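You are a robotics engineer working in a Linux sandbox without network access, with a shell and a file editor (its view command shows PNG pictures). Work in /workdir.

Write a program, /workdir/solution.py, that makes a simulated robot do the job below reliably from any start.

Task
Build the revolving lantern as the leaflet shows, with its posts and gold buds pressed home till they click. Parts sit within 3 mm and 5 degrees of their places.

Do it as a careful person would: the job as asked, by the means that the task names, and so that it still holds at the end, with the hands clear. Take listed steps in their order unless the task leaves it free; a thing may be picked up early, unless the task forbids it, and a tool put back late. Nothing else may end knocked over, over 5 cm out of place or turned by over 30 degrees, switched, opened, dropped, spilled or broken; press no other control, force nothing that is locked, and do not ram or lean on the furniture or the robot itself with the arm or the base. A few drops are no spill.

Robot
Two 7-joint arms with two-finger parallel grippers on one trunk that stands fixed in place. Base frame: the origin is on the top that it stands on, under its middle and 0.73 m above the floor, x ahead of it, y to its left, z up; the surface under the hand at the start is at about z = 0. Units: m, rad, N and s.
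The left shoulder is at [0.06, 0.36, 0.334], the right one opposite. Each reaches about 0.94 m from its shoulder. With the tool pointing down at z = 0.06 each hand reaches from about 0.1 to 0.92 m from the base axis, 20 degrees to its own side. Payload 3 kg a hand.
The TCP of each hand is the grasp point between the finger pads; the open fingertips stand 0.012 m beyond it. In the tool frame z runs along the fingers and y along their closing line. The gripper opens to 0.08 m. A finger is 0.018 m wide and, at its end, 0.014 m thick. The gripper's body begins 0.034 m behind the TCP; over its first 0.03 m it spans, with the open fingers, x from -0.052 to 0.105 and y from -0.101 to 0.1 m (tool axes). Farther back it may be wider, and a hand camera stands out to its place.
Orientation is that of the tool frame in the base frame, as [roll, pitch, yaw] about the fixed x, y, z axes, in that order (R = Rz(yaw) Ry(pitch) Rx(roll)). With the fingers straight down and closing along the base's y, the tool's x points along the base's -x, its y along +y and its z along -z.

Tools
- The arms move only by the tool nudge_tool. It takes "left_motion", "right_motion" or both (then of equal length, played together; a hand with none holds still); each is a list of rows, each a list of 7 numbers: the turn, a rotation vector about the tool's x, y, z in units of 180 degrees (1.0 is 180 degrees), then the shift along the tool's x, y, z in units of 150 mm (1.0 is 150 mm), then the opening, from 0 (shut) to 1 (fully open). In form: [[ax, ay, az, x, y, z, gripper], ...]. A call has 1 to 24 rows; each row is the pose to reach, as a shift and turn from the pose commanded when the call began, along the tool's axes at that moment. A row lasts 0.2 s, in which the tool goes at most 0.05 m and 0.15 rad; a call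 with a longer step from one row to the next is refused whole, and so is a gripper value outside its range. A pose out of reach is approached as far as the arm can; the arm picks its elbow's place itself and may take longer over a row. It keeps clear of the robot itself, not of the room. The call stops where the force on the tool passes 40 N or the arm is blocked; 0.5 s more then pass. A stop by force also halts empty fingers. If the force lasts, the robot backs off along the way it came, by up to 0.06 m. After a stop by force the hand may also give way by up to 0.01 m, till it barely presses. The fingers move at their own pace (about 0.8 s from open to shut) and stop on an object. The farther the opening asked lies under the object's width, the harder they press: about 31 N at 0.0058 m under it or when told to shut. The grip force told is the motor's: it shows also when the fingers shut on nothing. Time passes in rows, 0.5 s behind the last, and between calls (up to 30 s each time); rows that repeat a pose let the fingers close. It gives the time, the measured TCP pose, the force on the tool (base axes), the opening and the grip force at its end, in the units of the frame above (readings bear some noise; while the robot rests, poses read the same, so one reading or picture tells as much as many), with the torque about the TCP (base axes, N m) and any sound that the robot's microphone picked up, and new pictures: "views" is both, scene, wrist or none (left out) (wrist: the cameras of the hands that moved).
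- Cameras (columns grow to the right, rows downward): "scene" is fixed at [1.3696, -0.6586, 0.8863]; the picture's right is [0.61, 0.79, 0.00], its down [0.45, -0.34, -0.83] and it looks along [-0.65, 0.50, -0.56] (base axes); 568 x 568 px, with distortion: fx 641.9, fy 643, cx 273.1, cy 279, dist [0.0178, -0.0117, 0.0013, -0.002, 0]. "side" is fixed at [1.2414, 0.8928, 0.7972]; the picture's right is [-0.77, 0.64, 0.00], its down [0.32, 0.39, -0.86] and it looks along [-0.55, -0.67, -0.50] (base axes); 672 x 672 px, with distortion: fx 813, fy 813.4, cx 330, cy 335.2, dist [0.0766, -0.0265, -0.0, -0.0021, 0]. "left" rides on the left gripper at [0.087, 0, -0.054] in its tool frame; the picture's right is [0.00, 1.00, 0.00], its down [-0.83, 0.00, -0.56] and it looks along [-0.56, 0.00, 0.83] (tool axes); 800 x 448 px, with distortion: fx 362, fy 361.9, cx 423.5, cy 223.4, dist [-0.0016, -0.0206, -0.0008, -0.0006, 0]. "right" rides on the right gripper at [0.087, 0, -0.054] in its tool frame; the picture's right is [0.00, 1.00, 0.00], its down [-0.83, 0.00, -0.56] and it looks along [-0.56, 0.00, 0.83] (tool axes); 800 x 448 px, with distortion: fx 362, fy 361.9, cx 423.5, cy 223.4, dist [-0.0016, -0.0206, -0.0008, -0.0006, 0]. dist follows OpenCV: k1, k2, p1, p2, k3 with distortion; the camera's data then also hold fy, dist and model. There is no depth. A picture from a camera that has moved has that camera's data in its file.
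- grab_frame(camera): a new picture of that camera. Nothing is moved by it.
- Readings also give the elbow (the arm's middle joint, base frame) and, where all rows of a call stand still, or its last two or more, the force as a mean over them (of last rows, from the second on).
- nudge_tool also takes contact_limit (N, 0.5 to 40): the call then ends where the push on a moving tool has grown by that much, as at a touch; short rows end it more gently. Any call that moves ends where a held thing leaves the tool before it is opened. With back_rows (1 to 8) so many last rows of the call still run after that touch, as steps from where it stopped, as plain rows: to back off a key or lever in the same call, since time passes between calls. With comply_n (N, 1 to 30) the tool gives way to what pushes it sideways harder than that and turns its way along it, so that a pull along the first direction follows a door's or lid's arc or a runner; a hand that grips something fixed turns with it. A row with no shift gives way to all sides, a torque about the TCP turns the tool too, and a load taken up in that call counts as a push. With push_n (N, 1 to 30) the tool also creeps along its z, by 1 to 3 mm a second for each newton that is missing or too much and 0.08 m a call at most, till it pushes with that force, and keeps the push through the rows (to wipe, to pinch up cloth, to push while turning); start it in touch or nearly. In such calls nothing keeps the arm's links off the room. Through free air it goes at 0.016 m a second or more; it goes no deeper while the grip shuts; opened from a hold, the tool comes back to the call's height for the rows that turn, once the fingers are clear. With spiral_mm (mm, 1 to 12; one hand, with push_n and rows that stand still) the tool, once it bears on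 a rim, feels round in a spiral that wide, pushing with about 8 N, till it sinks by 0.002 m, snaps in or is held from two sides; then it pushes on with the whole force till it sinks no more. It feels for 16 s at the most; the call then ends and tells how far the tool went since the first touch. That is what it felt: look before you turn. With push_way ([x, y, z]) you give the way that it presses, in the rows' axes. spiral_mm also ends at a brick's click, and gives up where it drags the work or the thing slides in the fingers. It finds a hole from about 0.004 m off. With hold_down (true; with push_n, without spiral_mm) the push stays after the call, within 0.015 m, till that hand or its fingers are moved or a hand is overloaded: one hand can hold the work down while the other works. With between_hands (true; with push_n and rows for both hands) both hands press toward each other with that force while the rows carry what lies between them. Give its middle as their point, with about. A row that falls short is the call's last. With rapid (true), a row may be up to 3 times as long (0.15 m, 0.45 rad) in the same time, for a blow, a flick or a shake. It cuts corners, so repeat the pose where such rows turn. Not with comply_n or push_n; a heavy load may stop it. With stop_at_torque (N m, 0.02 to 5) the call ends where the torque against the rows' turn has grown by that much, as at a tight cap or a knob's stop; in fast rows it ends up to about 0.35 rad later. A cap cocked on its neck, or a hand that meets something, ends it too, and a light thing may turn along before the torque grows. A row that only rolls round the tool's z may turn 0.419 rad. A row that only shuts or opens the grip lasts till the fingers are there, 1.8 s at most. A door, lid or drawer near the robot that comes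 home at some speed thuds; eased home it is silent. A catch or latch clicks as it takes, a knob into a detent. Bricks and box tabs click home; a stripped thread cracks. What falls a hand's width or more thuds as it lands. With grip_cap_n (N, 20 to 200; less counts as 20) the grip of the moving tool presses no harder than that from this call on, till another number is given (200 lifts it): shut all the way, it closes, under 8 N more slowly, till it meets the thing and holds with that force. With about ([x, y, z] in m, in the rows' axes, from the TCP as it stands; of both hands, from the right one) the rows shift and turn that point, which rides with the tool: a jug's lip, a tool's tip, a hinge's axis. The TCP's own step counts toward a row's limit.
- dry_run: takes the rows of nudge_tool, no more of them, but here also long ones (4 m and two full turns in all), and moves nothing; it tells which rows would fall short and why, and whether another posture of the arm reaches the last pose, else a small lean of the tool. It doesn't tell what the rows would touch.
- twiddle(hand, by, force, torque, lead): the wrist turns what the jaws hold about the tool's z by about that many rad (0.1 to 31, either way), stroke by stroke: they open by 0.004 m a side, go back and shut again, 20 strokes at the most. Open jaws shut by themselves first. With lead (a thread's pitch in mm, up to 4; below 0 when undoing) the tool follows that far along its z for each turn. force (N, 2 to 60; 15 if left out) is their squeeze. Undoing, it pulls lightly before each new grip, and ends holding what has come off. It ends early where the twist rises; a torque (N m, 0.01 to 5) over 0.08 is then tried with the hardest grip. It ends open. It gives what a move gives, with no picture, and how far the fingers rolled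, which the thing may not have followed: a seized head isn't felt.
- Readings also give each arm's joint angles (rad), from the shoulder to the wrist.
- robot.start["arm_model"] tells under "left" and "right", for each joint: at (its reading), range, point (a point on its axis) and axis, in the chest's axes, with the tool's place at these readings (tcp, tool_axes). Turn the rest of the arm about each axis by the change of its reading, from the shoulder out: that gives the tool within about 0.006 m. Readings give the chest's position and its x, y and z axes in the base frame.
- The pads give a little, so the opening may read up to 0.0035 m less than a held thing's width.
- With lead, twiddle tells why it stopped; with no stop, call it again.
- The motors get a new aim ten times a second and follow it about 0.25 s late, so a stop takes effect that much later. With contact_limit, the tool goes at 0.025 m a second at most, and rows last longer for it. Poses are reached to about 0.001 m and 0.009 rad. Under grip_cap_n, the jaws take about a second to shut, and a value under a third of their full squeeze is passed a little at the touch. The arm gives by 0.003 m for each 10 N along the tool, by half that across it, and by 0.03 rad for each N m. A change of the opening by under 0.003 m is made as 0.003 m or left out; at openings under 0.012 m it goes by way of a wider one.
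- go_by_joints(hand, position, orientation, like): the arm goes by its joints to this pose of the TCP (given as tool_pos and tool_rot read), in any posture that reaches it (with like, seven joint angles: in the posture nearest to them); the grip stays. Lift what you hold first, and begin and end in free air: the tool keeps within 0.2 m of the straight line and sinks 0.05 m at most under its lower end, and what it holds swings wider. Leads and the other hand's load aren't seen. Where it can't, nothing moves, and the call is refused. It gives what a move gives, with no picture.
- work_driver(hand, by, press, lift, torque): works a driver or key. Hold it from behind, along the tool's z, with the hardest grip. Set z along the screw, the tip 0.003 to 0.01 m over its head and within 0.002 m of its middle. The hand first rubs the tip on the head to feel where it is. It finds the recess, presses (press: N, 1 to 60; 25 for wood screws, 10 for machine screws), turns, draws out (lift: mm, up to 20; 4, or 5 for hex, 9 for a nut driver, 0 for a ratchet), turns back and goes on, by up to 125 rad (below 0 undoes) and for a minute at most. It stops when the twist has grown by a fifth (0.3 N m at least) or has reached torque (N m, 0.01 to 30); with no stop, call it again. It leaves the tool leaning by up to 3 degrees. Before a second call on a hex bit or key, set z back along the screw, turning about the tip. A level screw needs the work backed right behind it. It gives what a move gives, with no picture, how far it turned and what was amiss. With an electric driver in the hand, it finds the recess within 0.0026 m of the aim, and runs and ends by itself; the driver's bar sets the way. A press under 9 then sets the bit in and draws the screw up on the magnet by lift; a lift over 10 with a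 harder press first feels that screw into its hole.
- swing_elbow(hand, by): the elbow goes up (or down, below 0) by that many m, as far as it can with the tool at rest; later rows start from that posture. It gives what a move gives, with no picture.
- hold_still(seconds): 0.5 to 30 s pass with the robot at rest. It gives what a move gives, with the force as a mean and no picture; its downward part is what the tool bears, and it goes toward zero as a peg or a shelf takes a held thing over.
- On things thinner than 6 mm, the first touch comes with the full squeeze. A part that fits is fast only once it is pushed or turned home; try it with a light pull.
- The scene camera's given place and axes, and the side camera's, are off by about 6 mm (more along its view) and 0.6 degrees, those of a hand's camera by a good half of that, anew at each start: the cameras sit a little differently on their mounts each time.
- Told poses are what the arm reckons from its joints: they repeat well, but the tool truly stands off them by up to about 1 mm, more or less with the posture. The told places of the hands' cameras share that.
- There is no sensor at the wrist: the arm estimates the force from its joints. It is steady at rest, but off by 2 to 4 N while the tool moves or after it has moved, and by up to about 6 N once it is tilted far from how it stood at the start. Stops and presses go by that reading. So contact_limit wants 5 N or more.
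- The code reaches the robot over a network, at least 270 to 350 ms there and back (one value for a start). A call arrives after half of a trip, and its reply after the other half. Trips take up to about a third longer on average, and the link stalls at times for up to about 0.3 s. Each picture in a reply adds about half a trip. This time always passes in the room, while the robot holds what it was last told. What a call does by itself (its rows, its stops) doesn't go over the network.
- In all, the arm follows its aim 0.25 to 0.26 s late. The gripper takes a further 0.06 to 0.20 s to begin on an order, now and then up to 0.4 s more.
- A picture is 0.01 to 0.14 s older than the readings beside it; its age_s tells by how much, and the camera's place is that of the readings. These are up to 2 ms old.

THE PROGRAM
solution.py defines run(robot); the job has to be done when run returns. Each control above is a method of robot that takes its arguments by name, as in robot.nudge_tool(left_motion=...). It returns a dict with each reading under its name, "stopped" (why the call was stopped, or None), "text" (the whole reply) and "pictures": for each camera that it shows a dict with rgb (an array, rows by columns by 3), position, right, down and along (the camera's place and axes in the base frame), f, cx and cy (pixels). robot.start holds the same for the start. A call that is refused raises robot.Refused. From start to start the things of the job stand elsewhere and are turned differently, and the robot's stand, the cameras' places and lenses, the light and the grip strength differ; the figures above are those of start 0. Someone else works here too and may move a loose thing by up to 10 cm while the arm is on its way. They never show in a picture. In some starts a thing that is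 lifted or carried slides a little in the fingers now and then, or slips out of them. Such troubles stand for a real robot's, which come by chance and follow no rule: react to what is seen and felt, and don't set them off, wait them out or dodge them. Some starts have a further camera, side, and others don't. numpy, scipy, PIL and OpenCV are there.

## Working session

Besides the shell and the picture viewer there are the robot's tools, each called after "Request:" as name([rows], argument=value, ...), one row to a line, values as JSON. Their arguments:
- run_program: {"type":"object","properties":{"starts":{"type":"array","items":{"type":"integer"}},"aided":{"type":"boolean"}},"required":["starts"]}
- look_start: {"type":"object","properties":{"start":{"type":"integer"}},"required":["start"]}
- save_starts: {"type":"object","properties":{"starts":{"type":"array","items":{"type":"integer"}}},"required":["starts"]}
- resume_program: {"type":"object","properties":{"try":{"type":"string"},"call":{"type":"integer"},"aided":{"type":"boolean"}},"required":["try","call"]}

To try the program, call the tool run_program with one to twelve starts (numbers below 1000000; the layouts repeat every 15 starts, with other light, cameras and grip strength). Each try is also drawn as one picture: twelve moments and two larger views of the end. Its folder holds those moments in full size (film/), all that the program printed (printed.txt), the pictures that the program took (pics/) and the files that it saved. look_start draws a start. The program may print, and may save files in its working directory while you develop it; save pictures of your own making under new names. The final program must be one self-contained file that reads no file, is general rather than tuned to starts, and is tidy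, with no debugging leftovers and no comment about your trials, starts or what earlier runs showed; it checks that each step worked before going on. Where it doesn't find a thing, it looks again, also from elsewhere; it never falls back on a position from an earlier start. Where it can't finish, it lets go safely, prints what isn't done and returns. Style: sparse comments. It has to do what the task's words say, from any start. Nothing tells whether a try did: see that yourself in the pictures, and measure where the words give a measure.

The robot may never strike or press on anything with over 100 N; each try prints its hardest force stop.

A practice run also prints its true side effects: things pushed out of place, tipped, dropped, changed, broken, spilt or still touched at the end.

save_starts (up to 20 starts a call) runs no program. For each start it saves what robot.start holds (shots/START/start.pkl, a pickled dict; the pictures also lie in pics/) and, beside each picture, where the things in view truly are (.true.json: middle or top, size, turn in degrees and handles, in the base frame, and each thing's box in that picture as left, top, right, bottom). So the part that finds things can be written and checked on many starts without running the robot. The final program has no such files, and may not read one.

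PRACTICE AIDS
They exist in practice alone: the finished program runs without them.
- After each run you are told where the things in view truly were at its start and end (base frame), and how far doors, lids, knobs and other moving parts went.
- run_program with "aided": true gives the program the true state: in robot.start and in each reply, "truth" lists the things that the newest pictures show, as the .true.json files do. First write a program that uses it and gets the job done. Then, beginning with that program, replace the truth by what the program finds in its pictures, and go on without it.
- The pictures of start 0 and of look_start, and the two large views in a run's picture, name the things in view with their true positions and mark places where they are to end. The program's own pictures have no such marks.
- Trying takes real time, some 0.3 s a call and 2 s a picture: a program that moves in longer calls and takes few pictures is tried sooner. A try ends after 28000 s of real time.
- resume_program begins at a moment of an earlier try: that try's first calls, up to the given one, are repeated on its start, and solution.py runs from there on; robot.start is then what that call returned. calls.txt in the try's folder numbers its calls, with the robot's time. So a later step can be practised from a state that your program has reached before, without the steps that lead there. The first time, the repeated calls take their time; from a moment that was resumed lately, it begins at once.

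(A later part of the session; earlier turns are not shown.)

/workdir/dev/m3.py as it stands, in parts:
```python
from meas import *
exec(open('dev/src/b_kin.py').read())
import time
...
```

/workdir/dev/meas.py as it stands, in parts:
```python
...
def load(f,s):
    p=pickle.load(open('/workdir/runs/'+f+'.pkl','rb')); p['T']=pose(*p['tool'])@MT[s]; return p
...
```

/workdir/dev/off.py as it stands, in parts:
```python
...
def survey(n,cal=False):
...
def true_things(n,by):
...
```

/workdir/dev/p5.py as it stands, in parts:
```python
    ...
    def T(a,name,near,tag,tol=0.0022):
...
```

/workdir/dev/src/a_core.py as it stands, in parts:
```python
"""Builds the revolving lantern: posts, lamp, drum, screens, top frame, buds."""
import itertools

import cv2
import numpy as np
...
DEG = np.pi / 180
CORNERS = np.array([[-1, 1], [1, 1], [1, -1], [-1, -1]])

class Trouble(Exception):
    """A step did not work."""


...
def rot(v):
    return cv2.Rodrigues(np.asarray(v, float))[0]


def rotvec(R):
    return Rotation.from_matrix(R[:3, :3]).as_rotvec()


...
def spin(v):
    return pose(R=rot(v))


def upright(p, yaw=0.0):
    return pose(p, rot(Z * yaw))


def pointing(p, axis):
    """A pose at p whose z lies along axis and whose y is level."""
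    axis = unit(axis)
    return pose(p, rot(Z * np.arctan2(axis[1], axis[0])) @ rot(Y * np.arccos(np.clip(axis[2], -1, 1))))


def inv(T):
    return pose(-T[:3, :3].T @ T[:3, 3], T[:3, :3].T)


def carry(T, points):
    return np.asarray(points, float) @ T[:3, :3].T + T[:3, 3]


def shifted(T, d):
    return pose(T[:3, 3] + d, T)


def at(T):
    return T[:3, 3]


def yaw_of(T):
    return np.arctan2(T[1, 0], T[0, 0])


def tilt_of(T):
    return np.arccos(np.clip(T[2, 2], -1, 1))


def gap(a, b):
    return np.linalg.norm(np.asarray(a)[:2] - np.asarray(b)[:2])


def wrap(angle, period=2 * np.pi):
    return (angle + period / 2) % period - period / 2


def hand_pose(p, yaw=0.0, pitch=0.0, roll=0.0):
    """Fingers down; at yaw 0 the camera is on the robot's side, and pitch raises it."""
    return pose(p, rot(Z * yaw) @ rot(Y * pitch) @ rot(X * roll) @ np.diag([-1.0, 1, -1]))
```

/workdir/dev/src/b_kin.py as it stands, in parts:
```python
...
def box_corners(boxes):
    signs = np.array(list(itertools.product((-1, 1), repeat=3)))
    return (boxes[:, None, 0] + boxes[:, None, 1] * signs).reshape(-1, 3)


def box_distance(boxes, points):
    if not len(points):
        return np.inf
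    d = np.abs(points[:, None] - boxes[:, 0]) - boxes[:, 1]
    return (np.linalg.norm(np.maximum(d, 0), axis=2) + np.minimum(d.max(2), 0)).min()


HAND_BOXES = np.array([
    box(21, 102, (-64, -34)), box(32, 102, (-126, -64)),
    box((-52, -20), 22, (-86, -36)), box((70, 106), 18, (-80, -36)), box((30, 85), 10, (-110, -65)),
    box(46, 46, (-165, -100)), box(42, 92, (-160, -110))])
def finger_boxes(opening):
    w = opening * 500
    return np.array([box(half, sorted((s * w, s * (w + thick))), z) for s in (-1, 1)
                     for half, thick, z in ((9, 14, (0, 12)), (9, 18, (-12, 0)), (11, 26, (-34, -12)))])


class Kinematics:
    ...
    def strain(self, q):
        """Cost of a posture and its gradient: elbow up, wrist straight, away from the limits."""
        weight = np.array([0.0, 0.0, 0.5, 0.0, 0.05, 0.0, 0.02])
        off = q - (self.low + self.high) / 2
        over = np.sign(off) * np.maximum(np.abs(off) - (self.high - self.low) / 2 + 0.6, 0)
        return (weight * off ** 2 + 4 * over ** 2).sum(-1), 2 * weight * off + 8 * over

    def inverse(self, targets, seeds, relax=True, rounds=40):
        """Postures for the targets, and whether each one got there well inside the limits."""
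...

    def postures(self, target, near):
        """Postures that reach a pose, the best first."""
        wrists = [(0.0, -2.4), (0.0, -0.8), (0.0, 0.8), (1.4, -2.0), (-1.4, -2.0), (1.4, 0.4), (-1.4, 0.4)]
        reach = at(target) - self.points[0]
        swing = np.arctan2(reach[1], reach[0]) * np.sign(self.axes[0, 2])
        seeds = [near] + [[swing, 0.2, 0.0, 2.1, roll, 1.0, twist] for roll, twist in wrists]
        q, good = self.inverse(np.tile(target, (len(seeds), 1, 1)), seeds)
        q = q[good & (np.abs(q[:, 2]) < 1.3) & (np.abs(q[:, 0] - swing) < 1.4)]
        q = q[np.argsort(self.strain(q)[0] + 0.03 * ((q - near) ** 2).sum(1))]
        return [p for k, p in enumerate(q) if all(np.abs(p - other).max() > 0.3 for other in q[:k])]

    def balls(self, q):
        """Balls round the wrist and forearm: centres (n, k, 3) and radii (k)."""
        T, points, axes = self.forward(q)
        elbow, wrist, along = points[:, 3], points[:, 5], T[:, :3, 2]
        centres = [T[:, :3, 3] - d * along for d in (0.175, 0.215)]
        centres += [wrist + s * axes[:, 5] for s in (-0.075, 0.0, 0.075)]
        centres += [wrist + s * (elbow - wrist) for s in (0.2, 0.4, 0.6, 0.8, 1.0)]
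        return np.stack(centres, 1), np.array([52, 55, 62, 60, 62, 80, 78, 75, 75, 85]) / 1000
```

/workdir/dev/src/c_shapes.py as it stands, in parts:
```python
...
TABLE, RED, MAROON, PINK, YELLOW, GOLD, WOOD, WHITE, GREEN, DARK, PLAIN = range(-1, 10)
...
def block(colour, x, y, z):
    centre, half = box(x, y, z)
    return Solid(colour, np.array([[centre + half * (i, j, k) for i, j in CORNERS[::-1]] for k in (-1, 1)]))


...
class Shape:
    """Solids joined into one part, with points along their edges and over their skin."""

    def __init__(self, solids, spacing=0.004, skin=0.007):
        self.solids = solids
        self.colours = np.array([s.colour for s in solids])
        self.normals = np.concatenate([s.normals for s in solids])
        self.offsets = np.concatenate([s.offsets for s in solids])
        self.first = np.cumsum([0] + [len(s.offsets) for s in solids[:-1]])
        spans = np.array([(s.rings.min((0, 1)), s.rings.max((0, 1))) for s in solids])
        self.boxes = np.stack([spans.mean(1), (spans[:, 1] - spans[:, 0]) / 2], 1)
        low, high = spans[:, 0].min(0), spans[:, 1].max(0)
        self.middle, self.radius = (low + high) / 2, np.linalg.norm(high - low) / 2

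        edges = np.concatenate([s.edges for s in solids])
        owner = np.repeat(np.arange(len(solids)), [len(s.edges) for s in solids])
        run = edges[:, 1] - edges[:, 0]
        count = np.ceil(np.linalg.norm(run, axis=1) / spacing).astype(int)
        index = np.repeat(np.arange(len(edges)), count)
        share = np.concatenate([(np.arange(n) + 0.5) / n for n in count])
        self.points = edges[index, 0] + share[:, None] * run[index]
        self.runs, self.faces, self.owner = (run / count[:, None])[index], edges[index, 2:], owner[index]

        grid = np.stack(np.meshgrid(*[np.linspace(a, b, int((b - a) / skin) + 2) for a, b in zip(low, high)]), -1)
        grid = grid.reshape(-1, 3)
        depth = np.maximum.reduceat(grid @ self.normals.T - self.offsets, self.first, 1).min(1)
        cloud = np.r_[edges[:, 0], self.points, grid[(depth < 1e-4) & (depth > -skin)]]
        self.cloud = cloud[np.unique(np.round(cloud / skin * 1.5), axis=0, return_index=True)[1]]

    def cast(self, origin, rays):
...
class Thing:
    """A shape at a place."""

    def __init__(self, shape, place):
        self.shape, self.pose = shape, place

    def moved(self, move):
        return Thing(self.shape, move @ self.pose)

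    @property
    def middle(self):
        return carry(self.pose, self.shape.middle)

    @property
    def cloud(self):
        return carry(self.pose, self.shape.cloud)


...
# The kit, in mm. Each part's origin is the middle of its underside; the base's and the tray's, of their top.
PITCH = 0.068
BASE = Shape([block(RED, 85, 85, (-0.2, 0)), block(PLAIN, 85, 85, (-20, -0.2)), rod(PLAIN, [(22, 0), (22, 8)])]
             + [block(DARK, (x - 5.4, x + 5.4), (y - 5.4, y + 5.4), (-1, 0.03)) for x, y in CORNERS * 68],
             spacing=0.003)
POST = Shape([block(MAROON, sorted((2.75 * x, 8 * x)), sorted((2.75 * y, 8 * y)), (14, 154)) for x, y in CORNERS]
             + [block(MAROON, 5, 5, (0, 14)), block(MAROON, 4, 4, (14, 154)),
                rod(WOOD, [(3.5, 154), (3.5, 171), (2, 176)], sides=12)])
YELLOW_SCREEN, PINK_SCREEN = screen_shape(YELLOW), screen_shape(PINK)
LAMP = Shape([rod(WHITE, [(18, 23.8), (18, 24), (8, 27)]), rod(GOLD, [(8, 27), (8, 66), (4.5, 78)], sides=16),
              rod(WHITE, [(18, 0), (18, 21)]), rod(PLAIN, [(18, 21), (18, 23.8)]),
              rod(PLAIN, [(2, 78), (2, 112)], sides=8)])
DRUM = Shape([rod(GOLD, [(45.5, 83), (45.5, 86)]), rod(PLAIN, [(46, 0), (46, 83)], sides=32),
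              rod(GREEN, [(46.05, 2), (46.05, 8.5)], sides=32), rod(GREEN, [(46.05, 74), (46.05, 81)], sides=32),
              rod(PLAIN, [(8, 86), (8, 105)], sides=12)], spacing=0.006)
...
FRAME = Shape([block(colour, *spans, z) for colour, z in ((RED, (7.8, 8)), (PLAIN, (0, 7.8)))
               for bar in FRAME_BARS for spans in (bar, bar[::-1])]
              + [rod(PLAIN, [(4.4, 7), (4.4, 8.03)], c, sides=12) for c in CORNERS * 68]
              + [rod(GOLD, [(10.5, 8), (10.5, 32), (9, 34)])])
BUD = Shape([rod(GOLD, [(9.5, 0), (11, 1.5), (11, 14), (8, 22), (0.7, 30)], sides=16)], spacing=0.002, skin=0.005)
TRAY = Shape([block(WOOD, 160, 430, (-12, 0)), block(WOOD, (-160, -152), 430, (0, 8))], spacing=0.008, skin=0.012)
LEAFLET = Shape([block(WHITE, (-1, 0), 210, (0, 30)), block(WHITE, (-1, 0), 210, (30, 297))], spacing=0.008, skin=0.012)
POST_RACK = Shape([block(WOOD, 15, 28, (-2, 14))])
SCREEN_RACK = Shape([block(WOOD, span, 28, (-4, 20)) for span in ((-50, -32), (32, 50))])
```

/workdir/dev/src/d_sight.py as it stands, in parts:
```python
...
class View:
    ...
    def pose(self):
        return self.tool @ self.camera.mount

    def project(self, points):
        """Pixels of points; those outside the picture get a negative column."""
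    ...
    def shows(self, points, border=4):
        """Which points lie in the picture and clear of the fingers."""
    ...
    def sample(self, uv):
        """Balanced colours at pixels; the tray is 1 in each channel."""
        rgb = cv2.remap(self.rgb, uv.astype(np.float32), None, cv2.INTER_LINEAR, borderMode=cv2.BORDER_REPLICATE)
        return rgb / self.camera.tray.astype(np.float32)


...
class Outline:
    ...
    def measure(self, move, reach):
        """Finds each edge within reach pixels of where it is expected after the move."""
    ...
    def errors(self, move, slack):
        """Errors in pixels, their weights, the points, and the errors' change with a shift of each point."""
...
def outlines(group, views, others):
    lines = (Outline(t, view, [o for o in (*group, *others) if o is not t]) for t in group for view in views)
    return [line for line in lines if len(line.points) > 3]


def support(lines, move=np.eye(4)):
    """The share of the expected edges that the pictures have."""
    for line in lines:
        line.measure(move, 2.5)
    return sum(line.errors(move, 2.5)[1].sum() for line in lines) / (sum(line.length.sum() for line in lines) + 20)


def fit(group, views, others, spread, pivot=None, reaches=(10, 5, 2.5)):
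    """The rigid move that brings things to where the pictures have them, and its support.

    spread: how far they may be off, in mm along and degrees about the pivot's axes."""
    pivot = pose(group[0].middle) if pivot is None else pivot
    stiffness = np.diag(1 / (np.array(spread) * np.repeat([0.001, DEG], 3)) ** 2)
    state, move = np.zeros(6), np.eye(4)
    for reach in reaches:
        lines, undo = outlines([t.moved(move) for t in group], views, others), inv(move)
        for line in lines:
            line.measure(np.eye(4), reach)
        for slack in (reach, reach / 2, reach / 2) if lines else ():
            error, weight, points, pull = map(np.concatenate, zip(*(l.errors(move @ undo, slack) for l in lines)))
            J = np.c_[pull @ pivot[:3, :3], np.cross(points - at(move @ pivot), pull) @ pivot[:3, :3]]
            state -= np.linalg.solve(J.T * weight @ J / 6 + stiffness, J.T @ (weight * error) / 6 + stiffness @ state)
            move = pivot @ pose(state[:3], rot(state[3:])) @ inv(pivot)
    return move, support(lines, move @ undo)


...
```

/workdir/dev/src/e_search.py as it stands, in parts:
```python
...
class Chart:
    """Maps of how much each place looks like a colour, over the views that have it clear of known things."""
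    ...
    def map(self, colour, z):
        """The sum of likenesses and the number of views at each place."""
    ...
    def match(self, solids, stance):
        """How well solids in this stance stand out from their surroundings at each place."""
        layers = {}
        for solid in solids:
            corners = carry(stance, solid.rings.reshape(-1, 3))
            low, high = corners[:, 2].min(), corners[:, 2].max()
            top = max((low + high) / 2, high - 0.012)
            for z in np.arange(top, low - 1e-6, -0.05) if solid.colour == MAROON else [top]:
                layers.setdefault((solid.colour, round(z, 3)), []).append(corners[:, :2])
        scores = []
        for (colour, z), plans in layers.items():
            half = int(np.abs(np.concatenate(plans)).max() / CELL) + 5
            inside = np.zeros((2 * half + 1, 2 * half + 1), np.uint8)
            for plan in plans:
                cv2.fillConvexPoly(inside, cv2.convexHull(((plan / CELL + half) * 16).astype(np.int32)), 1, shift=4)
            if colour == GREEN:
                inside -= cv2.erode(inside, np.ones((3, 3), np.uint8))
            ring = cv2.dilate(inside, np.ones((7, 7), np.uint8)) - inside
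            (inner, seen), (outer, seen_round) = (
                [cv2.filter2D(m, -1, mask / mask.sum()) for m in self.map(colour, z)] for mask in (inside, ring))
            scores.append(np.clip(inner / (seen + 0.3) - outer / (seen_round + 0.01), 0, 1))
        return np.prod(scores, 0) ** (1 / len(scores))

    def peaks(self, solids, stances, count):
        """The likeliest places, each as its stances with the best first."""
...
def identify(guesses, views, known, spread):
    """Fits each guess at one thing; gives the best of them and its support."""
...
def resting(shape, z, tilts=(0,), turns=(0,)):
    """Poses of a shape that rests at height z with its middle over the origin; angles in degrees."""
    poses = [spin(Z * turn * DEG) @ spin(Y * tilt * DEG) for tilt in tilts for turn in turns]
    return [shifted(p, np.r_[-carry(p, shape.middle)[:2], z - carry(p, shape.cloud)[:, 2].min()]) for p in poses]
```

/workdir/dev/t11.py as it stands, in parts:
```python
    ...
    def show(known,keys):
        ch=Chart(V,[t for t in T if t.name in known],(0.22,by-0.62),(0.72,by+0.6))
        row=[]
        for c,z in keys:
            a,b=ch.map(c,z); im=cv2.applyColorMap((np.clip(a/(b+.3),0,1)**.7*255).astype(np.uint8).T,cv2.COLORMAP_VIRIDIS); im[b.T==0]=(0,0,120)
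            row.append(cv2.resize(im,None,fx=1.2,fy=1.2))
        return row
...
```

View /workdir/dev/a.png

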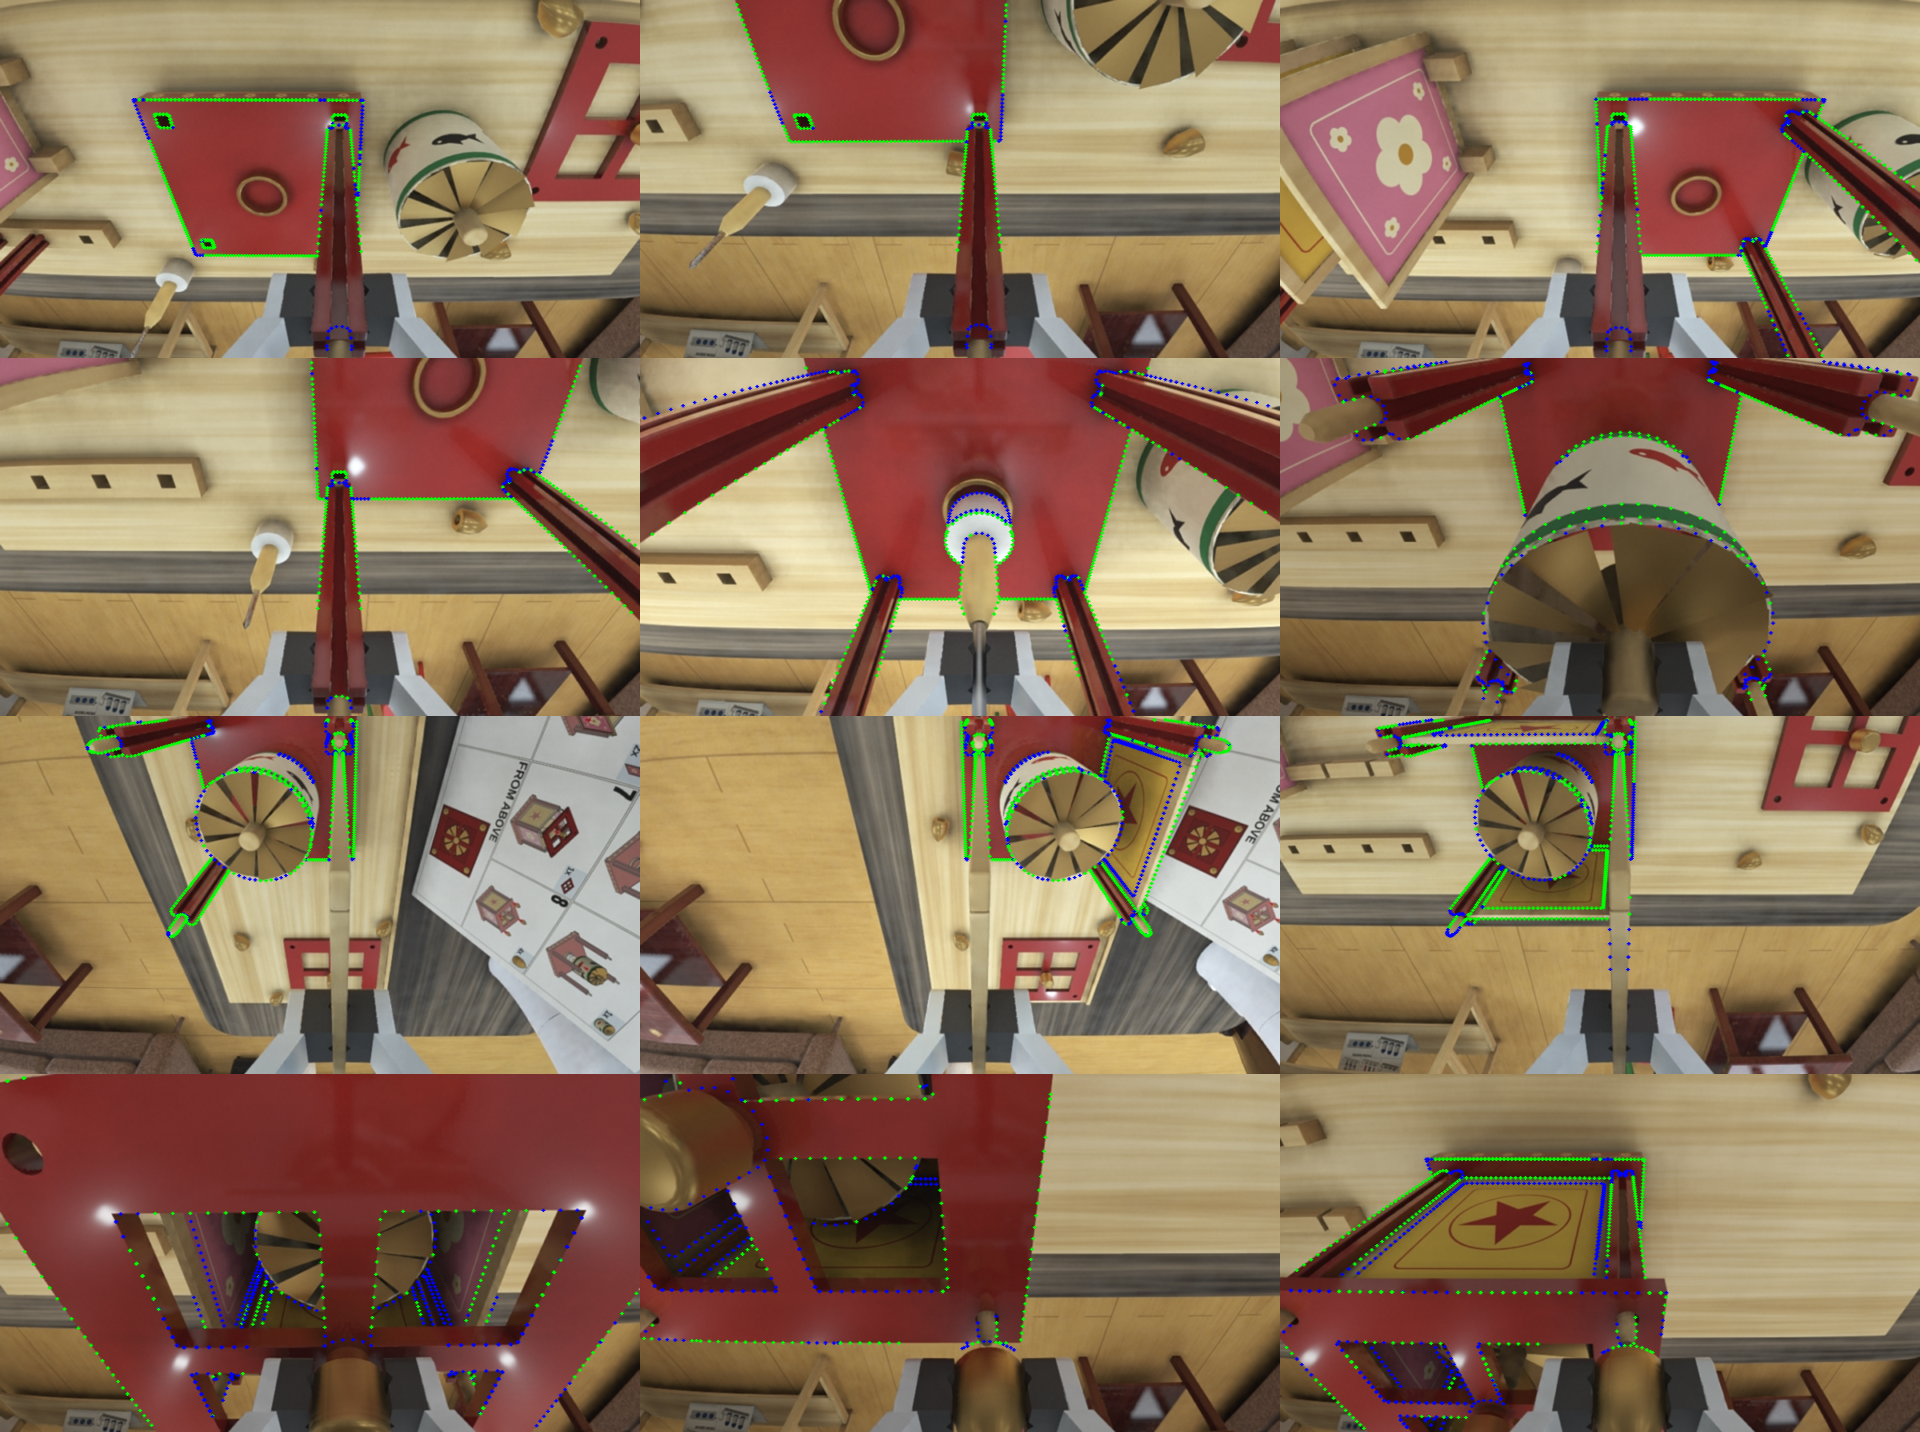

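```bash
cd /workdir
python3 - <<'E'
s=open('dev/src/a_core.py').read()
s=s.replace("import itertools\n","import itertools\nfrom dataclasses import dataclass\n")
s=s.replace('''class Trouble(Exception):
    """A step did not work."""
''','''class Trouble(Exception):
    """A step did not work."""
''')
s=s.replace('''def hand_pose(''','''def angle_between(A, B):
    return np.linalg.norm(rotvec(inv(A) @ B))


def roll_pitch_yaw(T):
    """Angles about the fixed axes; also right at a pitch of 90 degrees."""
    yaw = yaw_of(T)
    R = rot(-Z * yaw) @ T[:3, :3]
    return [np.arctan2(-R[1, 2], R[1, 1]), np.arctan2(-R[2, 0], R[0, 0]), yaw]


def hand_pose(''')
open('dev/src/a_core.py','w').write(s)

s=open('dev/src/b_kin.py').read()
a=s.index('    def postures'); b=s.index('    def balls')
s=s[:a]+'''    def postures(self, targets, near):
        """Postures that reach the poses, as (cost, number of the pose, joints), the best first."""
        wrists = [(0.0, -2.4), (0.0, -0.8), (0.0, 0.8), (1.4, -2.0), (-1.4, -2.0), (1.4, 0.4), (-1.4, 0.4)]
        number = np.repeat(np.arange(len(targets)), len(wrists) + 1)
        reach = np.array(targets)[number, :3, 3] - self.points[0]
        swing = np.arctan2(reach[:, 1], reach[:, 0]) * np.sign(self.axes[0, 2])
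        seeds = np.tile([near] + [[0.0, 0.2, 0.0, 2.1, roll, 1.0, twist] for roll, twist in wrists], (len(targets), 1))
        seeds[:, 0] = swing
        q, good = self.inverse(np.array(targets)[number], seeds)
        good &= (np.abs(q[:, 2]) < 1.3) & (np.abs(q[:, 0] - swing) < 1.4)
        cost = self.strain(q)[0] + 0.02 * ((q - near) ** 2).sum(1) + 2 * (reach[:, :2] ** 2).sum(1)
        found = []
        for k in np.flatnonzero(good)[np.argsort(cost[good])]:
            if all(n != number[k] or np.abs(q[k] - other).max() > 0.3 for _, n, other in found):
                found.append((cost[k], number[k], q[k]))
        return found

'''+s[b:]
open('dev/src/b_kin.py','w').write(s)

s=open('dev/src/c_shapes.py').read()
s=s.replace('''        cloud = np.r_[edges[:, 0], self.points, grid[(depth < 1e-4) & (depth > -skin)]]
        self.cloud = cloud[np.unique(np.round(cloud / skin * 1.5), axis=0, return_index=True)[1]]
''','''        cloud = np.r_[edges[:, 0], self.points, grid[(depth < 1e-4) & (depth > -skin)]]
        self.cloud = cloud[np.unique(np.round(cloud / spacing), axis=0, return_index=True)[1]]
''')
s=s.replace("spacing=0.004, skin=0.007","spacing=0.004, skin=0.008")
s=s.replace("block(WOOD, (-160, -152), 430, (0, 8))], spacing=0.008, skin=0.012)","block(WOOD, (-160, -152), 430, (0, 8))], spacing=0.006, skin=1)")
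s=s.replace("spacing=0.008, skin=0.012)\nPOST_RACK","spacing=0.008, skin=0.012)\nWALL = Shape([block(PLAIN, 300, (0, 1), (0, 240))], spacing=0.015, skin=0.015)\nPOST_RACK")
s=s.replace('''    @property
    def cloud(self):
        return carry(self.pose, self.shape.cloud)
''','''    @property
    def cloud(self):
        return carry(self.pose, self.shape.cloud)

    @property
    def bottom(self):
        return self.cloud[:, 2].min()
''')
s=s.replace("PITCH = 0.068\n","TRAY_TOP, BASE_TOP, PITCH = 0.012, 0.040, 0.068\n")
open('dev/src/c_shapes.py','w').write(s)

s=open('dev/src/d_sight.py').read()
a=s.index('def fit('); 
s=s[:a]+'''def gather(lines, move, slack):
    return map(np.concatenate, zip(*(line.errors(move, slack) for line in lines)))


def swelling(pull):
    """The errors' change as all outlines swell, by one pixel and by one millimetre."""
    return np.c_[np.ones(len(pull)), np.linalg.norm(pull, axis=1) / 1000]


def fit(group, views, others, spread, pivot=None, reaches=(10, 5, 2.5)):
    """The rigid move that brings things to where the pictures have them, and its support.

    spread: how far they may be off, in mm along and degrees about the pivot's axes."""
    pivot = pose(group[0].middle) if pivot is None else pivot
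    stiffness = np.diag(1 / np.r_[np.array(spread) * np.repeat([0.001, DEG], 3), 0.3, 0.2] ** 2)
    state, move = np.zeros(8), np.eye(4)
    for reach in reaches:
        lines, undo = outlines([t.moved(move) for t in group], views, others), inv(move)
        for line in lines:
            line.measure(np.eye(4), reach)
        for slack in (reach, reach / 2, reach / 2) if lines else ():
            error, weight, points, pull = gather(lines, move @ undo, slack)
            lever = np.cross(points - at(move @ pivot), pull)
            J = np.c_[pull @ pivot[:3, :3], lever @ pivot[:3, :3], swelling(pull)]
            error, weight = error + J[:, 6:] @ state[6:], weight / 6
            state -= np.linalg.solve(J.T * weight @ J + stiffness, J.T @ (weight * error) + stiffness @ state)
            move = pivot @ pose(state[:3], rot(state[3:6])) @ inv(pivot)
    return move, support(lines, move @ undo)


def calibrate(camera, views, place, others):
    """Corrects the camera's mount from several views of the base; gives the base's pose and support."""
    stiffness = np.diag(1 / np.r_[[0.01] * 3, [0.02] * 3, 0.05, 0.05, 0.0005, 0.001, 0.001, 0.1, 0.3, 0.2] ** 2)
    state = np.zeros(14)
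    for reach in (24, 16, 8, 4, 2.5, 2.5):
        lines, undo = outlines([Thing(BASE, place)], views, others), inv(place)
        for line in lines:
            line.measure(np.eye(4), reach)
        for slack in (reach, reach / 2, reach / 3) if lines else ():
            A, b = stiffness.copy(), stiffness @ state
            for line in lines:
                error, weight, points, pull = line.errors(place @ undo, slack)
                seen = line.view.pose
                J = np.c_[-pull @ seen[:3, :3], -np.cross(points - at(seen), pull) @ seen[:3, :3],
                          pull, np.cross(points - at(place), pull), swelling(pull)]
                A, b = A + J.T * weight @ J / 6, b + J.T @ (weight * (error + J[:, 12:] @ state[12:])) / 6
            step = -np.linalg.solve(A, b)
            state += step
            camera.mount = camera.mount @ pose(step[:3], rot(step[3:6]))
            place = pose(at(place) + step[6:9], rot(step[9:12]) @ place[:3, :3])
    return place, support(lines, place @ undo)
'''
open('dev/src/d_sight.py','w').write(s)

s=open('dev/src/e_search.py').read()
s=s.replace('''            (inner, seen), (outer, seen_round) = (
                [cv2.filter2D(m, -1, mask / mask.sum()) for m in self.map(colour, z)] for mask in (inside, ring))
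''','''            total, count = self.map(colour, z)
            wide = cv2.morphologyEx(total / (count + 0.01), cv2.MORPH_OPEN, np.ones_like(inside))
            (inner, seen), (outer, seen_round) = (
                [cv2.filter2D(m, -1, mask / mask.sum()) for m in (total - wide * count, count)]
                for mask in (inside, ring))
''')
open('dev/src/e_search.py','w').write(s)
E
cat > dev/src/f_kit.py <<'E'


# ---------------------------------------------------------------- the parts

class Grip:
    """How the tool sits on a part: mm up its axis, width, room a side, degrees off the axis and about the tool."""

    def __init__(self, height, width, play=10, pitch=0, twist=0, back=0, cost=0.0):
        self.pose = hand_pose(Z * height / 1000, 0, pitch * DEG) @ pose(-Z * back / 1000, rot(Z * twist * DEG))
        self.width, self.opening, self.cost = width / 1000, (width + 2 * play) / 1000, cost


def side_grips(height, width, play, pitches):
    return [Grip(height, width, play, s * p, back=3, cost=abs(p - 90) / 40 + 0.5 * (s < 0))
            for p in pitches for s in (1, -1)]


@dataclass
class Kind:
    name: str
    shape: Shape
    seats: list             # where they go, in the base's frame
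    turns: int              # its symmetry; 0 is round
    marks: list             # the solids to search for
    stances: list           # how it may rest
    tries: int              # how many of these to fit at each likely place
    spread: tuple           # how far off a likely place may be
    least: float            # the support that counts as found
    grips: list             # for putting it in
    lead: float             # height over its seat at which it is lined up
    entered: float          # height over its seat below which it has found its way in
    clicks: bool = False
    rack: Shape = None
    side_grips: list = ()   # for standing it up
    rough_grips: list = ()  # for getting it out of a tight spot

    @property
    def spins(self):
        count = self.turns or 24
        return [spin(Z * 2 * np.pi * k / count) for k in range(count)]

    def matched(self, goal, now):
        """The goal, turned by the part's symmetry to be most like the present pose."""
        R = inv(goal) @ now
        yaw = np.arctan2(R[1, 0] - R[0, 1], R[0, 0] + R[1, 1])
        return goal @ spin(Z * (yaw - wrap(yaw, 2 * np.pi / self.turns) if self.turns else yaw))


class Part(Thing):
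    def __init__(self, kind, place):
        super().__init__(kind.shape, place)
        self.kind, self.lost = kind, False

    @property
    def stands(self):
        return tilt_of(self.pose) < 30 * DEG


def corner_seats(z):
    return [upright((x * PITCH, y * PITCH, z)) for x, y in CORNERS]


def screen_kind(name, shape, way):
    seats = [upright(s * PITCH * way, np.pi / 2 * way[0]) for s in (-1, 1)]
    return Kind(name, shape, seats, 2, [0], resting(shape, 0.016, turns=(0, 90)), 1, (5, 5, 2, 3, 3, 3), 0.3,
                [Grip(133, 4, 9)], lead=0.168, entered=0.006, rack=SCREEN_RACK)


COMPASS = range(0, 360, 45)
POSTS = Kind('post', POST, corner_seats(-0.014), 4, [0, 1, 2, 3], resting(POST, 0.014), 1, (5, 5, 1, 2, 2, 2), 0.33,
             [Grip(147, 16)], lead=0.024, entered=0.009, clicks=True, rack=POST_RACK)
LAMPS = Kind('lamp', LAMP, [pose()], 0, [0, 1],
             resting(LAMP, TRAY_TOP) + resting(LAMP, 0) + resting(LAMP, 0.003, [95], range(0, 360, 20)), 3,
             (6, 6, 6, 8, 8, 8), 0.28, [Grip(97, 4)], lead=0.018, entered=0.004,
             side_grips=side_grips(52, 16, 10, (90, 75, 105, 60)))
DRUMS = Kind('drum', DRUM, [pose(Z * 0.030)], 0, [3],
             resting(DRUM, TRAY_TOP) + resting(DRUM, 0.002, [13], COMPASS) + resting(DRUM, 0.006, [90], range(0, 360, 20)),
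             4, (8, 8, 6, 8, 8, 8), 0.4, [Grip(99, 16)], lead=0.095, entered=0.005,
             side_grips=[Grip(101, 16, pitch=p, cost=abs(p - 60) / 40) for p in (60, 50, 70, 80, -40)])
YELLOWS = screen_kind('yellow screen', YELLOW_SCREEN, X)
PINKS = screen_kind('pink screen', PINK_SCREEN, Y)
FRAMES = Kind('top frame', FRAME, [pose(Z * 0.142)], 4, list(range(6)),
              resting(FRAME, TRAY_TOP, turns=range(0, 90, 10)), 1, (6, 6, 5, 3, 3, 6), 0.45,
              [Grip(24, 21, twist=t, cost=t / 100) for t in (0, 30, 60)], lead=0.03, entered=0.004)
BUDS = Kind('bud', BUD, corner_seats(0.151), 0, [0], resting(BUD, 0.006) + resting(BUD, 0.006, [90], COMPASS), 9,
            (6, 6, 8, 15, 15, 15), 0.42, [Grip(15, 22, 7)], lead=0.02, entered=0.007, clicks=True,
            side_grips=side_grips(13.5, 22, 6, (90, 75, 105)),
            rough_grips=[Grip(14, 22 + 8 * abs(np.sin(t * DEG)), 4, 90, t, 3, 0.3 * (t % 90 > 0))
                         for t in range(0, 360, 15)])
STEPS = [POSTS, LAMPS, DRUMS, YELLOWS, PINKS, FRAMES, BUDS]
E
cat > dev/src/g_scene.py <<'E'


# ---------------------------------------------------------------- the scene

class Scene:
    """What is known of the table: the fixed things, the lantern so far and the loose parts."""

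    def __init__(self):
        self.tray, self.fixed, self.lantern, self.loose = None, [], [], []

    @property
    def base(self):
        return self.lantern[0].pose

    def things(self, *but):
        return [t for t in self.fixed + self.lantern + self.loose if t not in but and not getattr(t, 'lost', False)]

    def ground(self, points):
        """The height of what lies under points; before the first look round, of the tallest part."""
        if self.tray is None:
            return 0.2
        return TRAY_TOP * (np.abs(carry(inv(self.tray.pose), points)[..., :2]) < TRAY.boxes[0, 1, :2]).all(-1)

    def move_lantern(self, move):
        for thing in self.lantern:
            thing.pose = move @ thing.pose

    def bounds(self, margin=0.17):
        corners = carry(self.tray.pose, box_corners(TRAY.boxes))[:, :2]
        return corners.min(0) - (0.08, margin), corners.max(0) + (0.08, margin)

    def find_base(self, views):
        chart = Chart(views, [], (0.2, -0.5), (0.8, 0.5))
        return next(chart.peaks(BASE.solids[:1], resting(BASE, 0.02, turns=range(0, 90, 6)), 1), [None])[0]

    def find_furniture(self, views, base):
        """Adds the tray, the leaflet and any white counter beside the table."""
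        base = upright(at(base), wrap(yaw_of(base), np.pi / 2))
        self.lantern = [Thing(BASE, base)]
        tray = Thing(TRAY, shifted(base, Z * (TRAY_TOP - BASE_TOP)))
        self.tray = tray.moved(fit([tray], views, self.lantern, (20, 20, 0.01, 0.01, 0.01, 4), reaches=(40, 20, 8, 4))[0])
        self.fixed = [self.tray]
        low, high = self.bounds(0.4)
        chart = Chart(views, self.things(), low - (0.1, 0), high)

        leaning = [upright(Z * 0.004, a * DEG) @ spin(-Y * 29.3 * DEG) for a in range(-24, 25, 3)]
        for poses in chart.peaks(LEAFLET.solids[:1], leaning, 1):
            guesses = [Thing(LEAFLET, poses[0] @ pose(Y * d)) for d in np.arange(-0.12, 0.13, 0.04)]
            fits = [(*fit([g], views, self.things(), (20, 30, 1, 0.5, 0.5, 5), g.pose, (24, 12, 6, 3)), g) for g in guesses]
            move, share, guess = max(fits, key=lambda f: f[1])
            if share > 0.3:
                self.fixed.append(guess.moved(move))

        total, count = chart.map(WHITE, 0.09)
        ys = chart.grid[:, 0, 1] - at(tray.pose)[1]
        white = ys[total.sum(1) > 0.5 * count.sum(1) + 1]
        for side in (-1, 1):
            beyond = side * white[side * white > TRAY.boxes[0, 1, 1]]
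            if len(beyond):
                self.fixed.append(Thing(WALL, pose(at(tray.pose) + Y * side * beyond.min())))

    def find(self, kind, views, count, bounds):
        """Up to count more parts of a kind that the views show."""
        known, results = self.things(), []
        marks = [kind.shape.solids[k] for k in kind.marks]
        for poses in Chart(views, known, *bounds).peaks(marks, kind.stances, count + 4):
            thing, share = identify([Thing(kind.shape, p) for p in poses[:kind.tries]], views, known, kind.spread)
            if share > kind.least and -0.008 < thing.bottom < 0.02:
                results.append((share, Part(kind, self.settled(kind, thing.pose))))
        found = []
        for _, part in sorted(results, key=lambda result: -result[0]):
            if all(gap(part.middle, other.middle) > 0.018 for other in found):
                found.append(part)
        return found[:count]

    def settled(self, kind, place):
        """A measured pose, put level and down on what it nearly rests on."""
        if kind.rack:
            return place
        thing = Thing(kind.shape, place)
        if tilt_of(place) < 4 * DEG:
            thing.pose = upright(thing.middle - Z * kind.shape.middle[2], yaw_of(place) if kind.turns else 0)
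        elif not kind.turns:
            thing.pose = pointing(at(place), place[:3, 2])
        levels = np.array([0, TRAY_TOP, BASE_TOP, BASE_TOP + 0.15]) - thing.bottom
        drop = levels[np.abs(levels).argmin()]
        return shifted(thing.pose, Z * drop * (abs(drop) < 0.003))

    def stations(self):
        """Places on the lantern's flat top where a hand lying level can stand a part."""
        framed = any(t.shape is FRAME for t in self.lantern)
        spot = pose((0.066, 0, 0.15) if framed else (0.06, 0, 0))
        return [self.base @ turn @ spot for turn in POSTS.spins]

    def free_spots(self, part):
        """Roomy places on the tray and the table, well away from the lantern, the best first."""
        spots = carry(self.tray.pose, [(x, s * y, 0) for x in np.arange(-0.115, 0.13, 0.02) for s in (-1, 1)
                                       for y in (*np.arange(0.2, 0.4, 0.02), 0.48)])
        spots[:, 2] = self.ground(spots)
        clouds = [t.cloud[::3, :2] for t in self.things(part, self.tray)]
        room = np.min([np.linalg.norm(spots[:, None, :2] - c, axis=2).min(1) for c in clouds], 0)
        room -= np.abs(part.shape.cloud[:, :2]).max()
        merit = np.minimum(room, 0.06) - 0.03 * np.linalg.norm(spots - part.middle, axis=1) - 0.02 * (spots[:, 2] == 0)
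        chosen = []
        for k in np.argsort(-merit):
            if room[k] > 0.025 and all(gap(spots[k], other) > 0.05 for other in chosen):
                chosen.append(spots[k])
        return chosen[:6]


class Room:
    """The free space among things. Distances are reckoned up to REACH."""
    REACH = 0.03

    def __init__(self, scene, things):
        self.scene, self.points = scene, np.concatenate([np.zeros((0, 3))] + [t.cloud for t in things])

    def near(self, low, high):
        return self.points[((self.points > low - self.REACH) & (self.points < high + self.REACH)).all(1)]

    def boxes(self, boxes, place):
        """How far boxes are from the things, and how far from the ground."""
        corners = carry(place, box_corners(boxes))
        points = carry(inv(place), self.near(corners.min(0), corners.max(0)))
        return min(box_distance(boxes, points), self.REACH), (corners[:, 2] - self.scene.ground(corners)).min()

    def hand(self, tool, opening):
        return np.minimum(self.boxes(finger_boxes(opening), tool), np.array(self.boxes(HAND_BOXES, tool)) - 0.003)

    def arm(self, model, q):
        centres, radii = model.balls(q)
        points = self.near(centres.min((0, 1)) - radii.max(), centres.max((0, 1)) + radii.max())[::3]
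        apart = np.linalg.norm(centres[:, :, None] - points, axis=3).min(2, initial=1)
        return (np.minimum(apart, centres[..., 2] - self.scene.ground(centres)) - radii).min()

    def passage(self, arm, tool):
        """The room round a hand and its load."""
        room = self.hand(tool, arm.read('opening')).min()
        return min(room, *self.boxes(arm.load.shape.boxes, tool @ arm.load.pose)) if arm.load else room


@dataclass
class Plan:
    cost: float
    arm: object
    grip: Grip
    pick: np.ndarray
    place: np.ndarray

    @property
    def goal(self):
        return self.place @ inv(self.grip.pose)


def tool_choices(room, kind, grip, places):
    """Clear tool poses that have a part in this grip at one of the places, each with its cost."""
    choices = []
    for tool in (place @ turn @ grip.pose for place in places for turn in kind.spins):
        lean = np.pi - tilt_of(tool)
        if lean < 110 * DEG and abs(tool[2, 1]) < 0.6:
            apart, over = room.hand(tool, grip.opening)
            if apart > 0.0015 and over > 0.001:
                choices.append((0.006 / apart + lean + 2 * abs(tool[2, 1]), tool))
    return sorted(choices, key=lambda choice: choice[0])[:24]


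def best_reach(room, arm, choices):
    """The cost and the pose of the choice that suits an arm best."""
    options = arm.model.postures([tool for _, tool in choices], arm.joints)
    for cost, n, q in sorted(((cost + choices[n][0], n, q) for cost, n, q in options), key=lambda option: option[0]):
        if room.arm(arm.model, q) > 0.008:
            return cost, choices[n][1]
    return np.inf, None


def plan_transfer(room, arms, part, grips, goals):
    """The best way to take a part and put it at one of the goals, or None."""
    picks = [(grip, tool_choices(room, part.kind, grip, [part.pose])) for grip in grips]
    picks = sorted((pick for pick in picks if pick[1]), key=lambda pick: pick[0].cost + pick[1][0][0])
    plans = []
    for tried, (grip, choices) in enumerate(picks):
        if plans and tried > 2:
            break
        places = tool_choices(room, part.kind, grip, goals)
        for arm in arms if places else ():
            (first, pick), (second, place) = best_reach(room, arm, choices), best_reach(room, arm, places)
            if first + second < np.inf:
                plans.append(Plan(grip.cost + first + second, arm, grip, pick, place))
    return min(plans, key=lambda plan: plan.cost, default=None)
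E
cat > dev/t14.py <<'E'
from off import *
out={}; err=[]
for n in map(int,sys.argv[1:]):
    st,cams,V,by=survey(n); T=true_things(n,by); t0=time.time(); sc=Scene()
    B=sc.find_base([v for v in V if v.tag=='survey']); P=[]; s='%d seed%s'%(n,np.round((at(B)-[.475,by,.04])*1e3))
    for side,c in cams.items():
        vs=[v for v in V if v.side==side]
        ring=carry(B,[[x,y,-.028] for x in np.linspace(-.12,.12,25) for y in np.linspace(-.12,.12,25) if max(abs(x),abs(y))>.105])
        c.tray=c.tray*np.median(np.concatenate([v.sample(v.project(ring)[None])[0,v.shows(ring)] for v in vs]),0)
        p,sup=calibrate(c,vs,B,()); P.append(p); err.append(np.r_[(at(p)-[.475,by,.04])*1e3,wrap(yaw_of(p),np.pi/2)/DEG,sup])
    out[n]={k:(c.mount,c.tray) for k,c in cams.items()}
    sc.find_furniture(V,P[0]); s+=' tray%s'%np.round((at(sc.tray.pose)-[.475,by,.012])*1e3)+' '.join(str(np.round((at(t.pose)-[0,by,0])*1e3)) for t in sc.fixed[1:])
    for k in (FRAMES,DRUMS,POSTS,YELLOWS,PINKS,LAMPS,BUDS):
        f=sc.find(k,V,len(k.seats),sc.bounds()); sc.loose+=f
        if k.rack: sc.fixed+=[Thing(k.rack,upright(at(p.pose),yaw_of(p.pose))) for p in f]
        s+=' |'+('MISSING' if len(f)<len(k.seats) else '')
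        for u in f:
            t=min((t for t in T if t.shape is k.shape),key=lambda t:gap(u.middle,t.middle)); s+=' %.1f'%(np.linalg.norm(u.middle-t.middle)*1e3)
    print(s,'t',round(time.time()-t0,1))
    pickle.dump((out[n],[(STEPS.index(p.kind),p.pose) for p in sc.loose],[([TRAY,LEAFLET,WALL,POST_RACK,SCREEN_RACK].index(t.shape),t.pose) for t in sc.fixed],sc.base),open('/tmp/scene%d.pkl'%n,'wb'))
print(np.mean(err,0),np.std(err,0))
E
cd dev && (python3 t14.py 8 9 10 11 12 13 14 > /tmp/o2 2>&1 & sleep 1; python3 t14.py 0 1 2 3 4 5 6 7; wait; cat /tmp/o2)
```

```text
0 seed[1. 5. 0.] tray[ 1.  0. -0.][276.  73.   5.] [ 476. -570.   12.] | 0.7 | 0.2 | 1.6 1.6 1.2 1.1 | 0.7 1.2 | 1.5 0.8 | 233.6 | 1.1 0.9 1.1 0.7 t 16.5
1 seed[ 1. -3.  0.] tray[ 1.  0. -0.][277. -45.   4.] [ 475. -590.   12.] |MISSING | 0.6 | 2.1 1.6 1.2 1.5 | 1.1 1.4 | 1.3 1.5 | 374.2 | 0.4 0.4 0.5 0.5 t 16.5
2 seed[ 1. -3.  0.] tray[ 0. -0. -0.][270.  66.   4.] [ 475. -575.   12.] |MISSING | 0.6 | 2.0 1.0 1.5 1.2 | 0.3 1.4 | 1.4 1.2 | 165.2 | 1.3 1.1 0.1 0.9 t 16.1
3 seed[-3. -3.  0.] tray[ 0.  1. -1.][285.   8.   4.] [ 475. -585.   11.] |MISSING | 0.7 | 1.2 2.0 1.6 1.8 | 1.1 0.5 | 0.8 0.4 | 446.8 | 0.9 0.3 0.7 1.2 t 15.1
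4 seed[-3. -3.  0.] tray[ 1. -1. -1.][272.  22.   4.] [ 475. -575.   11.] |MISSING | 1.1 | 1.4 1.2 1.3 1.2 | 0.8 1.0 | 1.2 1.0 | 4.0 | 1.4 0.9 1.2 0.8 t 15.3
5 seed[-3.  1.  0.] tray[ 1.  1. -0.][274. -22.   5.] [ 475. -581.   12.] |MISSING | 0.5 | 1.2 1.6 1.5 1.6 | 0.9 1.2 | 1.0 0.8 | 0.7 | 0.9 1.1 0.3 2.0 t 14.0
6 seed[-3. -1.  0.] tray[ 1.  1. -0.][271. -94.   4.] [ 475. -586.   12.] | 0.2 | 0.5 | 2.3 1.8 2.2 1.4 | 1.3 1.6 | 1.1 1.3 | 349.5 | 1.3 0.7 0.6 0.7 t 14.8
7 seed[-3.  1.  0.] tray[ 0.  0. -0.][262.  45.   4.] [ 475. -574.   12.] | 0.2 | 0.5 | 1.8 1.7 1.1 1.5 | 0.7 1.4 | 0.9 1.2 | 0.7 | 0.5 1.1 368.8 0.7 t 15.2
[-0.01  0.11 -0.41  0.    0.87] [0.3  0.38 0.33 0.08 0.04]
8 seed[-3.  1.  0.] tray[ 0. -1. -0.][277. 109.   5.] [ 475. -575.   12.] | 0.7 | 1.8 | 1.7 1.7 1.6 1.6 | 1.0 1.3 | 1.0 1.8 | 1.1 | 0.9 1.0 1.0 1.6 t 16.0
9 seed[ 5. -1.  0.] tray[ 1. -0.  0.][286. -72.   4.] [ 475. -586.   12.] |MISSING | 0.6 | 1.1 1.0 0.8 1.3 | 0.7 1.6 | 1.1 1.2 | 0.9 | 0.5 0.3 1.6 0.5 t 16.6
10 seed[1. 1. 0.] tray[-0.  0. -1.][257.  -8.   5.] [ 475. -582.   11.] | 0.9 | 0.5 | 1.2 1.3 1.4 1.0 | 0.8 1.0 | 0.8 0.7 | 0.6 | 1.1 0.9 0.9 0.9 t 16.5
11 seed[-3.  1.  0.] tray[ 0.  0. -1.][279. -14.   5.] [ 475. -586.   11.] |MISSING | 0.8 | 1.8 1.2 1.0 1.5 | 1.1 0.9 | 1.3 1.2 | 164.2 | 0.3 1.1 1.0 0.9 t 15.6
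12 seed[-3. -3.  0.] tray[ 1.  1. -0.][270. -15.   3.] [ 475. -581.   12.] | 0.1 | 0.5 | 2.2 1.1 1.0 1.5 | 1.2 0.9 | 1.0 0.7 | 1.5 | 0.5 1.0 0.8 0.9 t 16.8
13 seed[-3.  1.  0.] tray[ 0. -0. -0.][264. -28.   4.] [ 475. -582.   12.] | 0.9 | 1.0 | 1.9 1.5 1.2 1.5 | 1.0 0.8 | 0.6 1.0 | 1.5 | 1.4 1.6 1.0 2.4 t 14.5
14 seed[ 1. -3.  0.] tray[ 1. -0. -1.][288.  23.   4.] [ 475. -575.   11.] | 0.1 | 0.6 | 1.9 1.0 1.7 1.3 | 1.1 1.7 | 1.7 1.3 | 580.0 | 0.5 0.8 0.5 0.5 t 15.8
[-0.11 -0.09 -0.57  0.01  0.87] [0.35 0.42 0.33 0.08 0.02]
```

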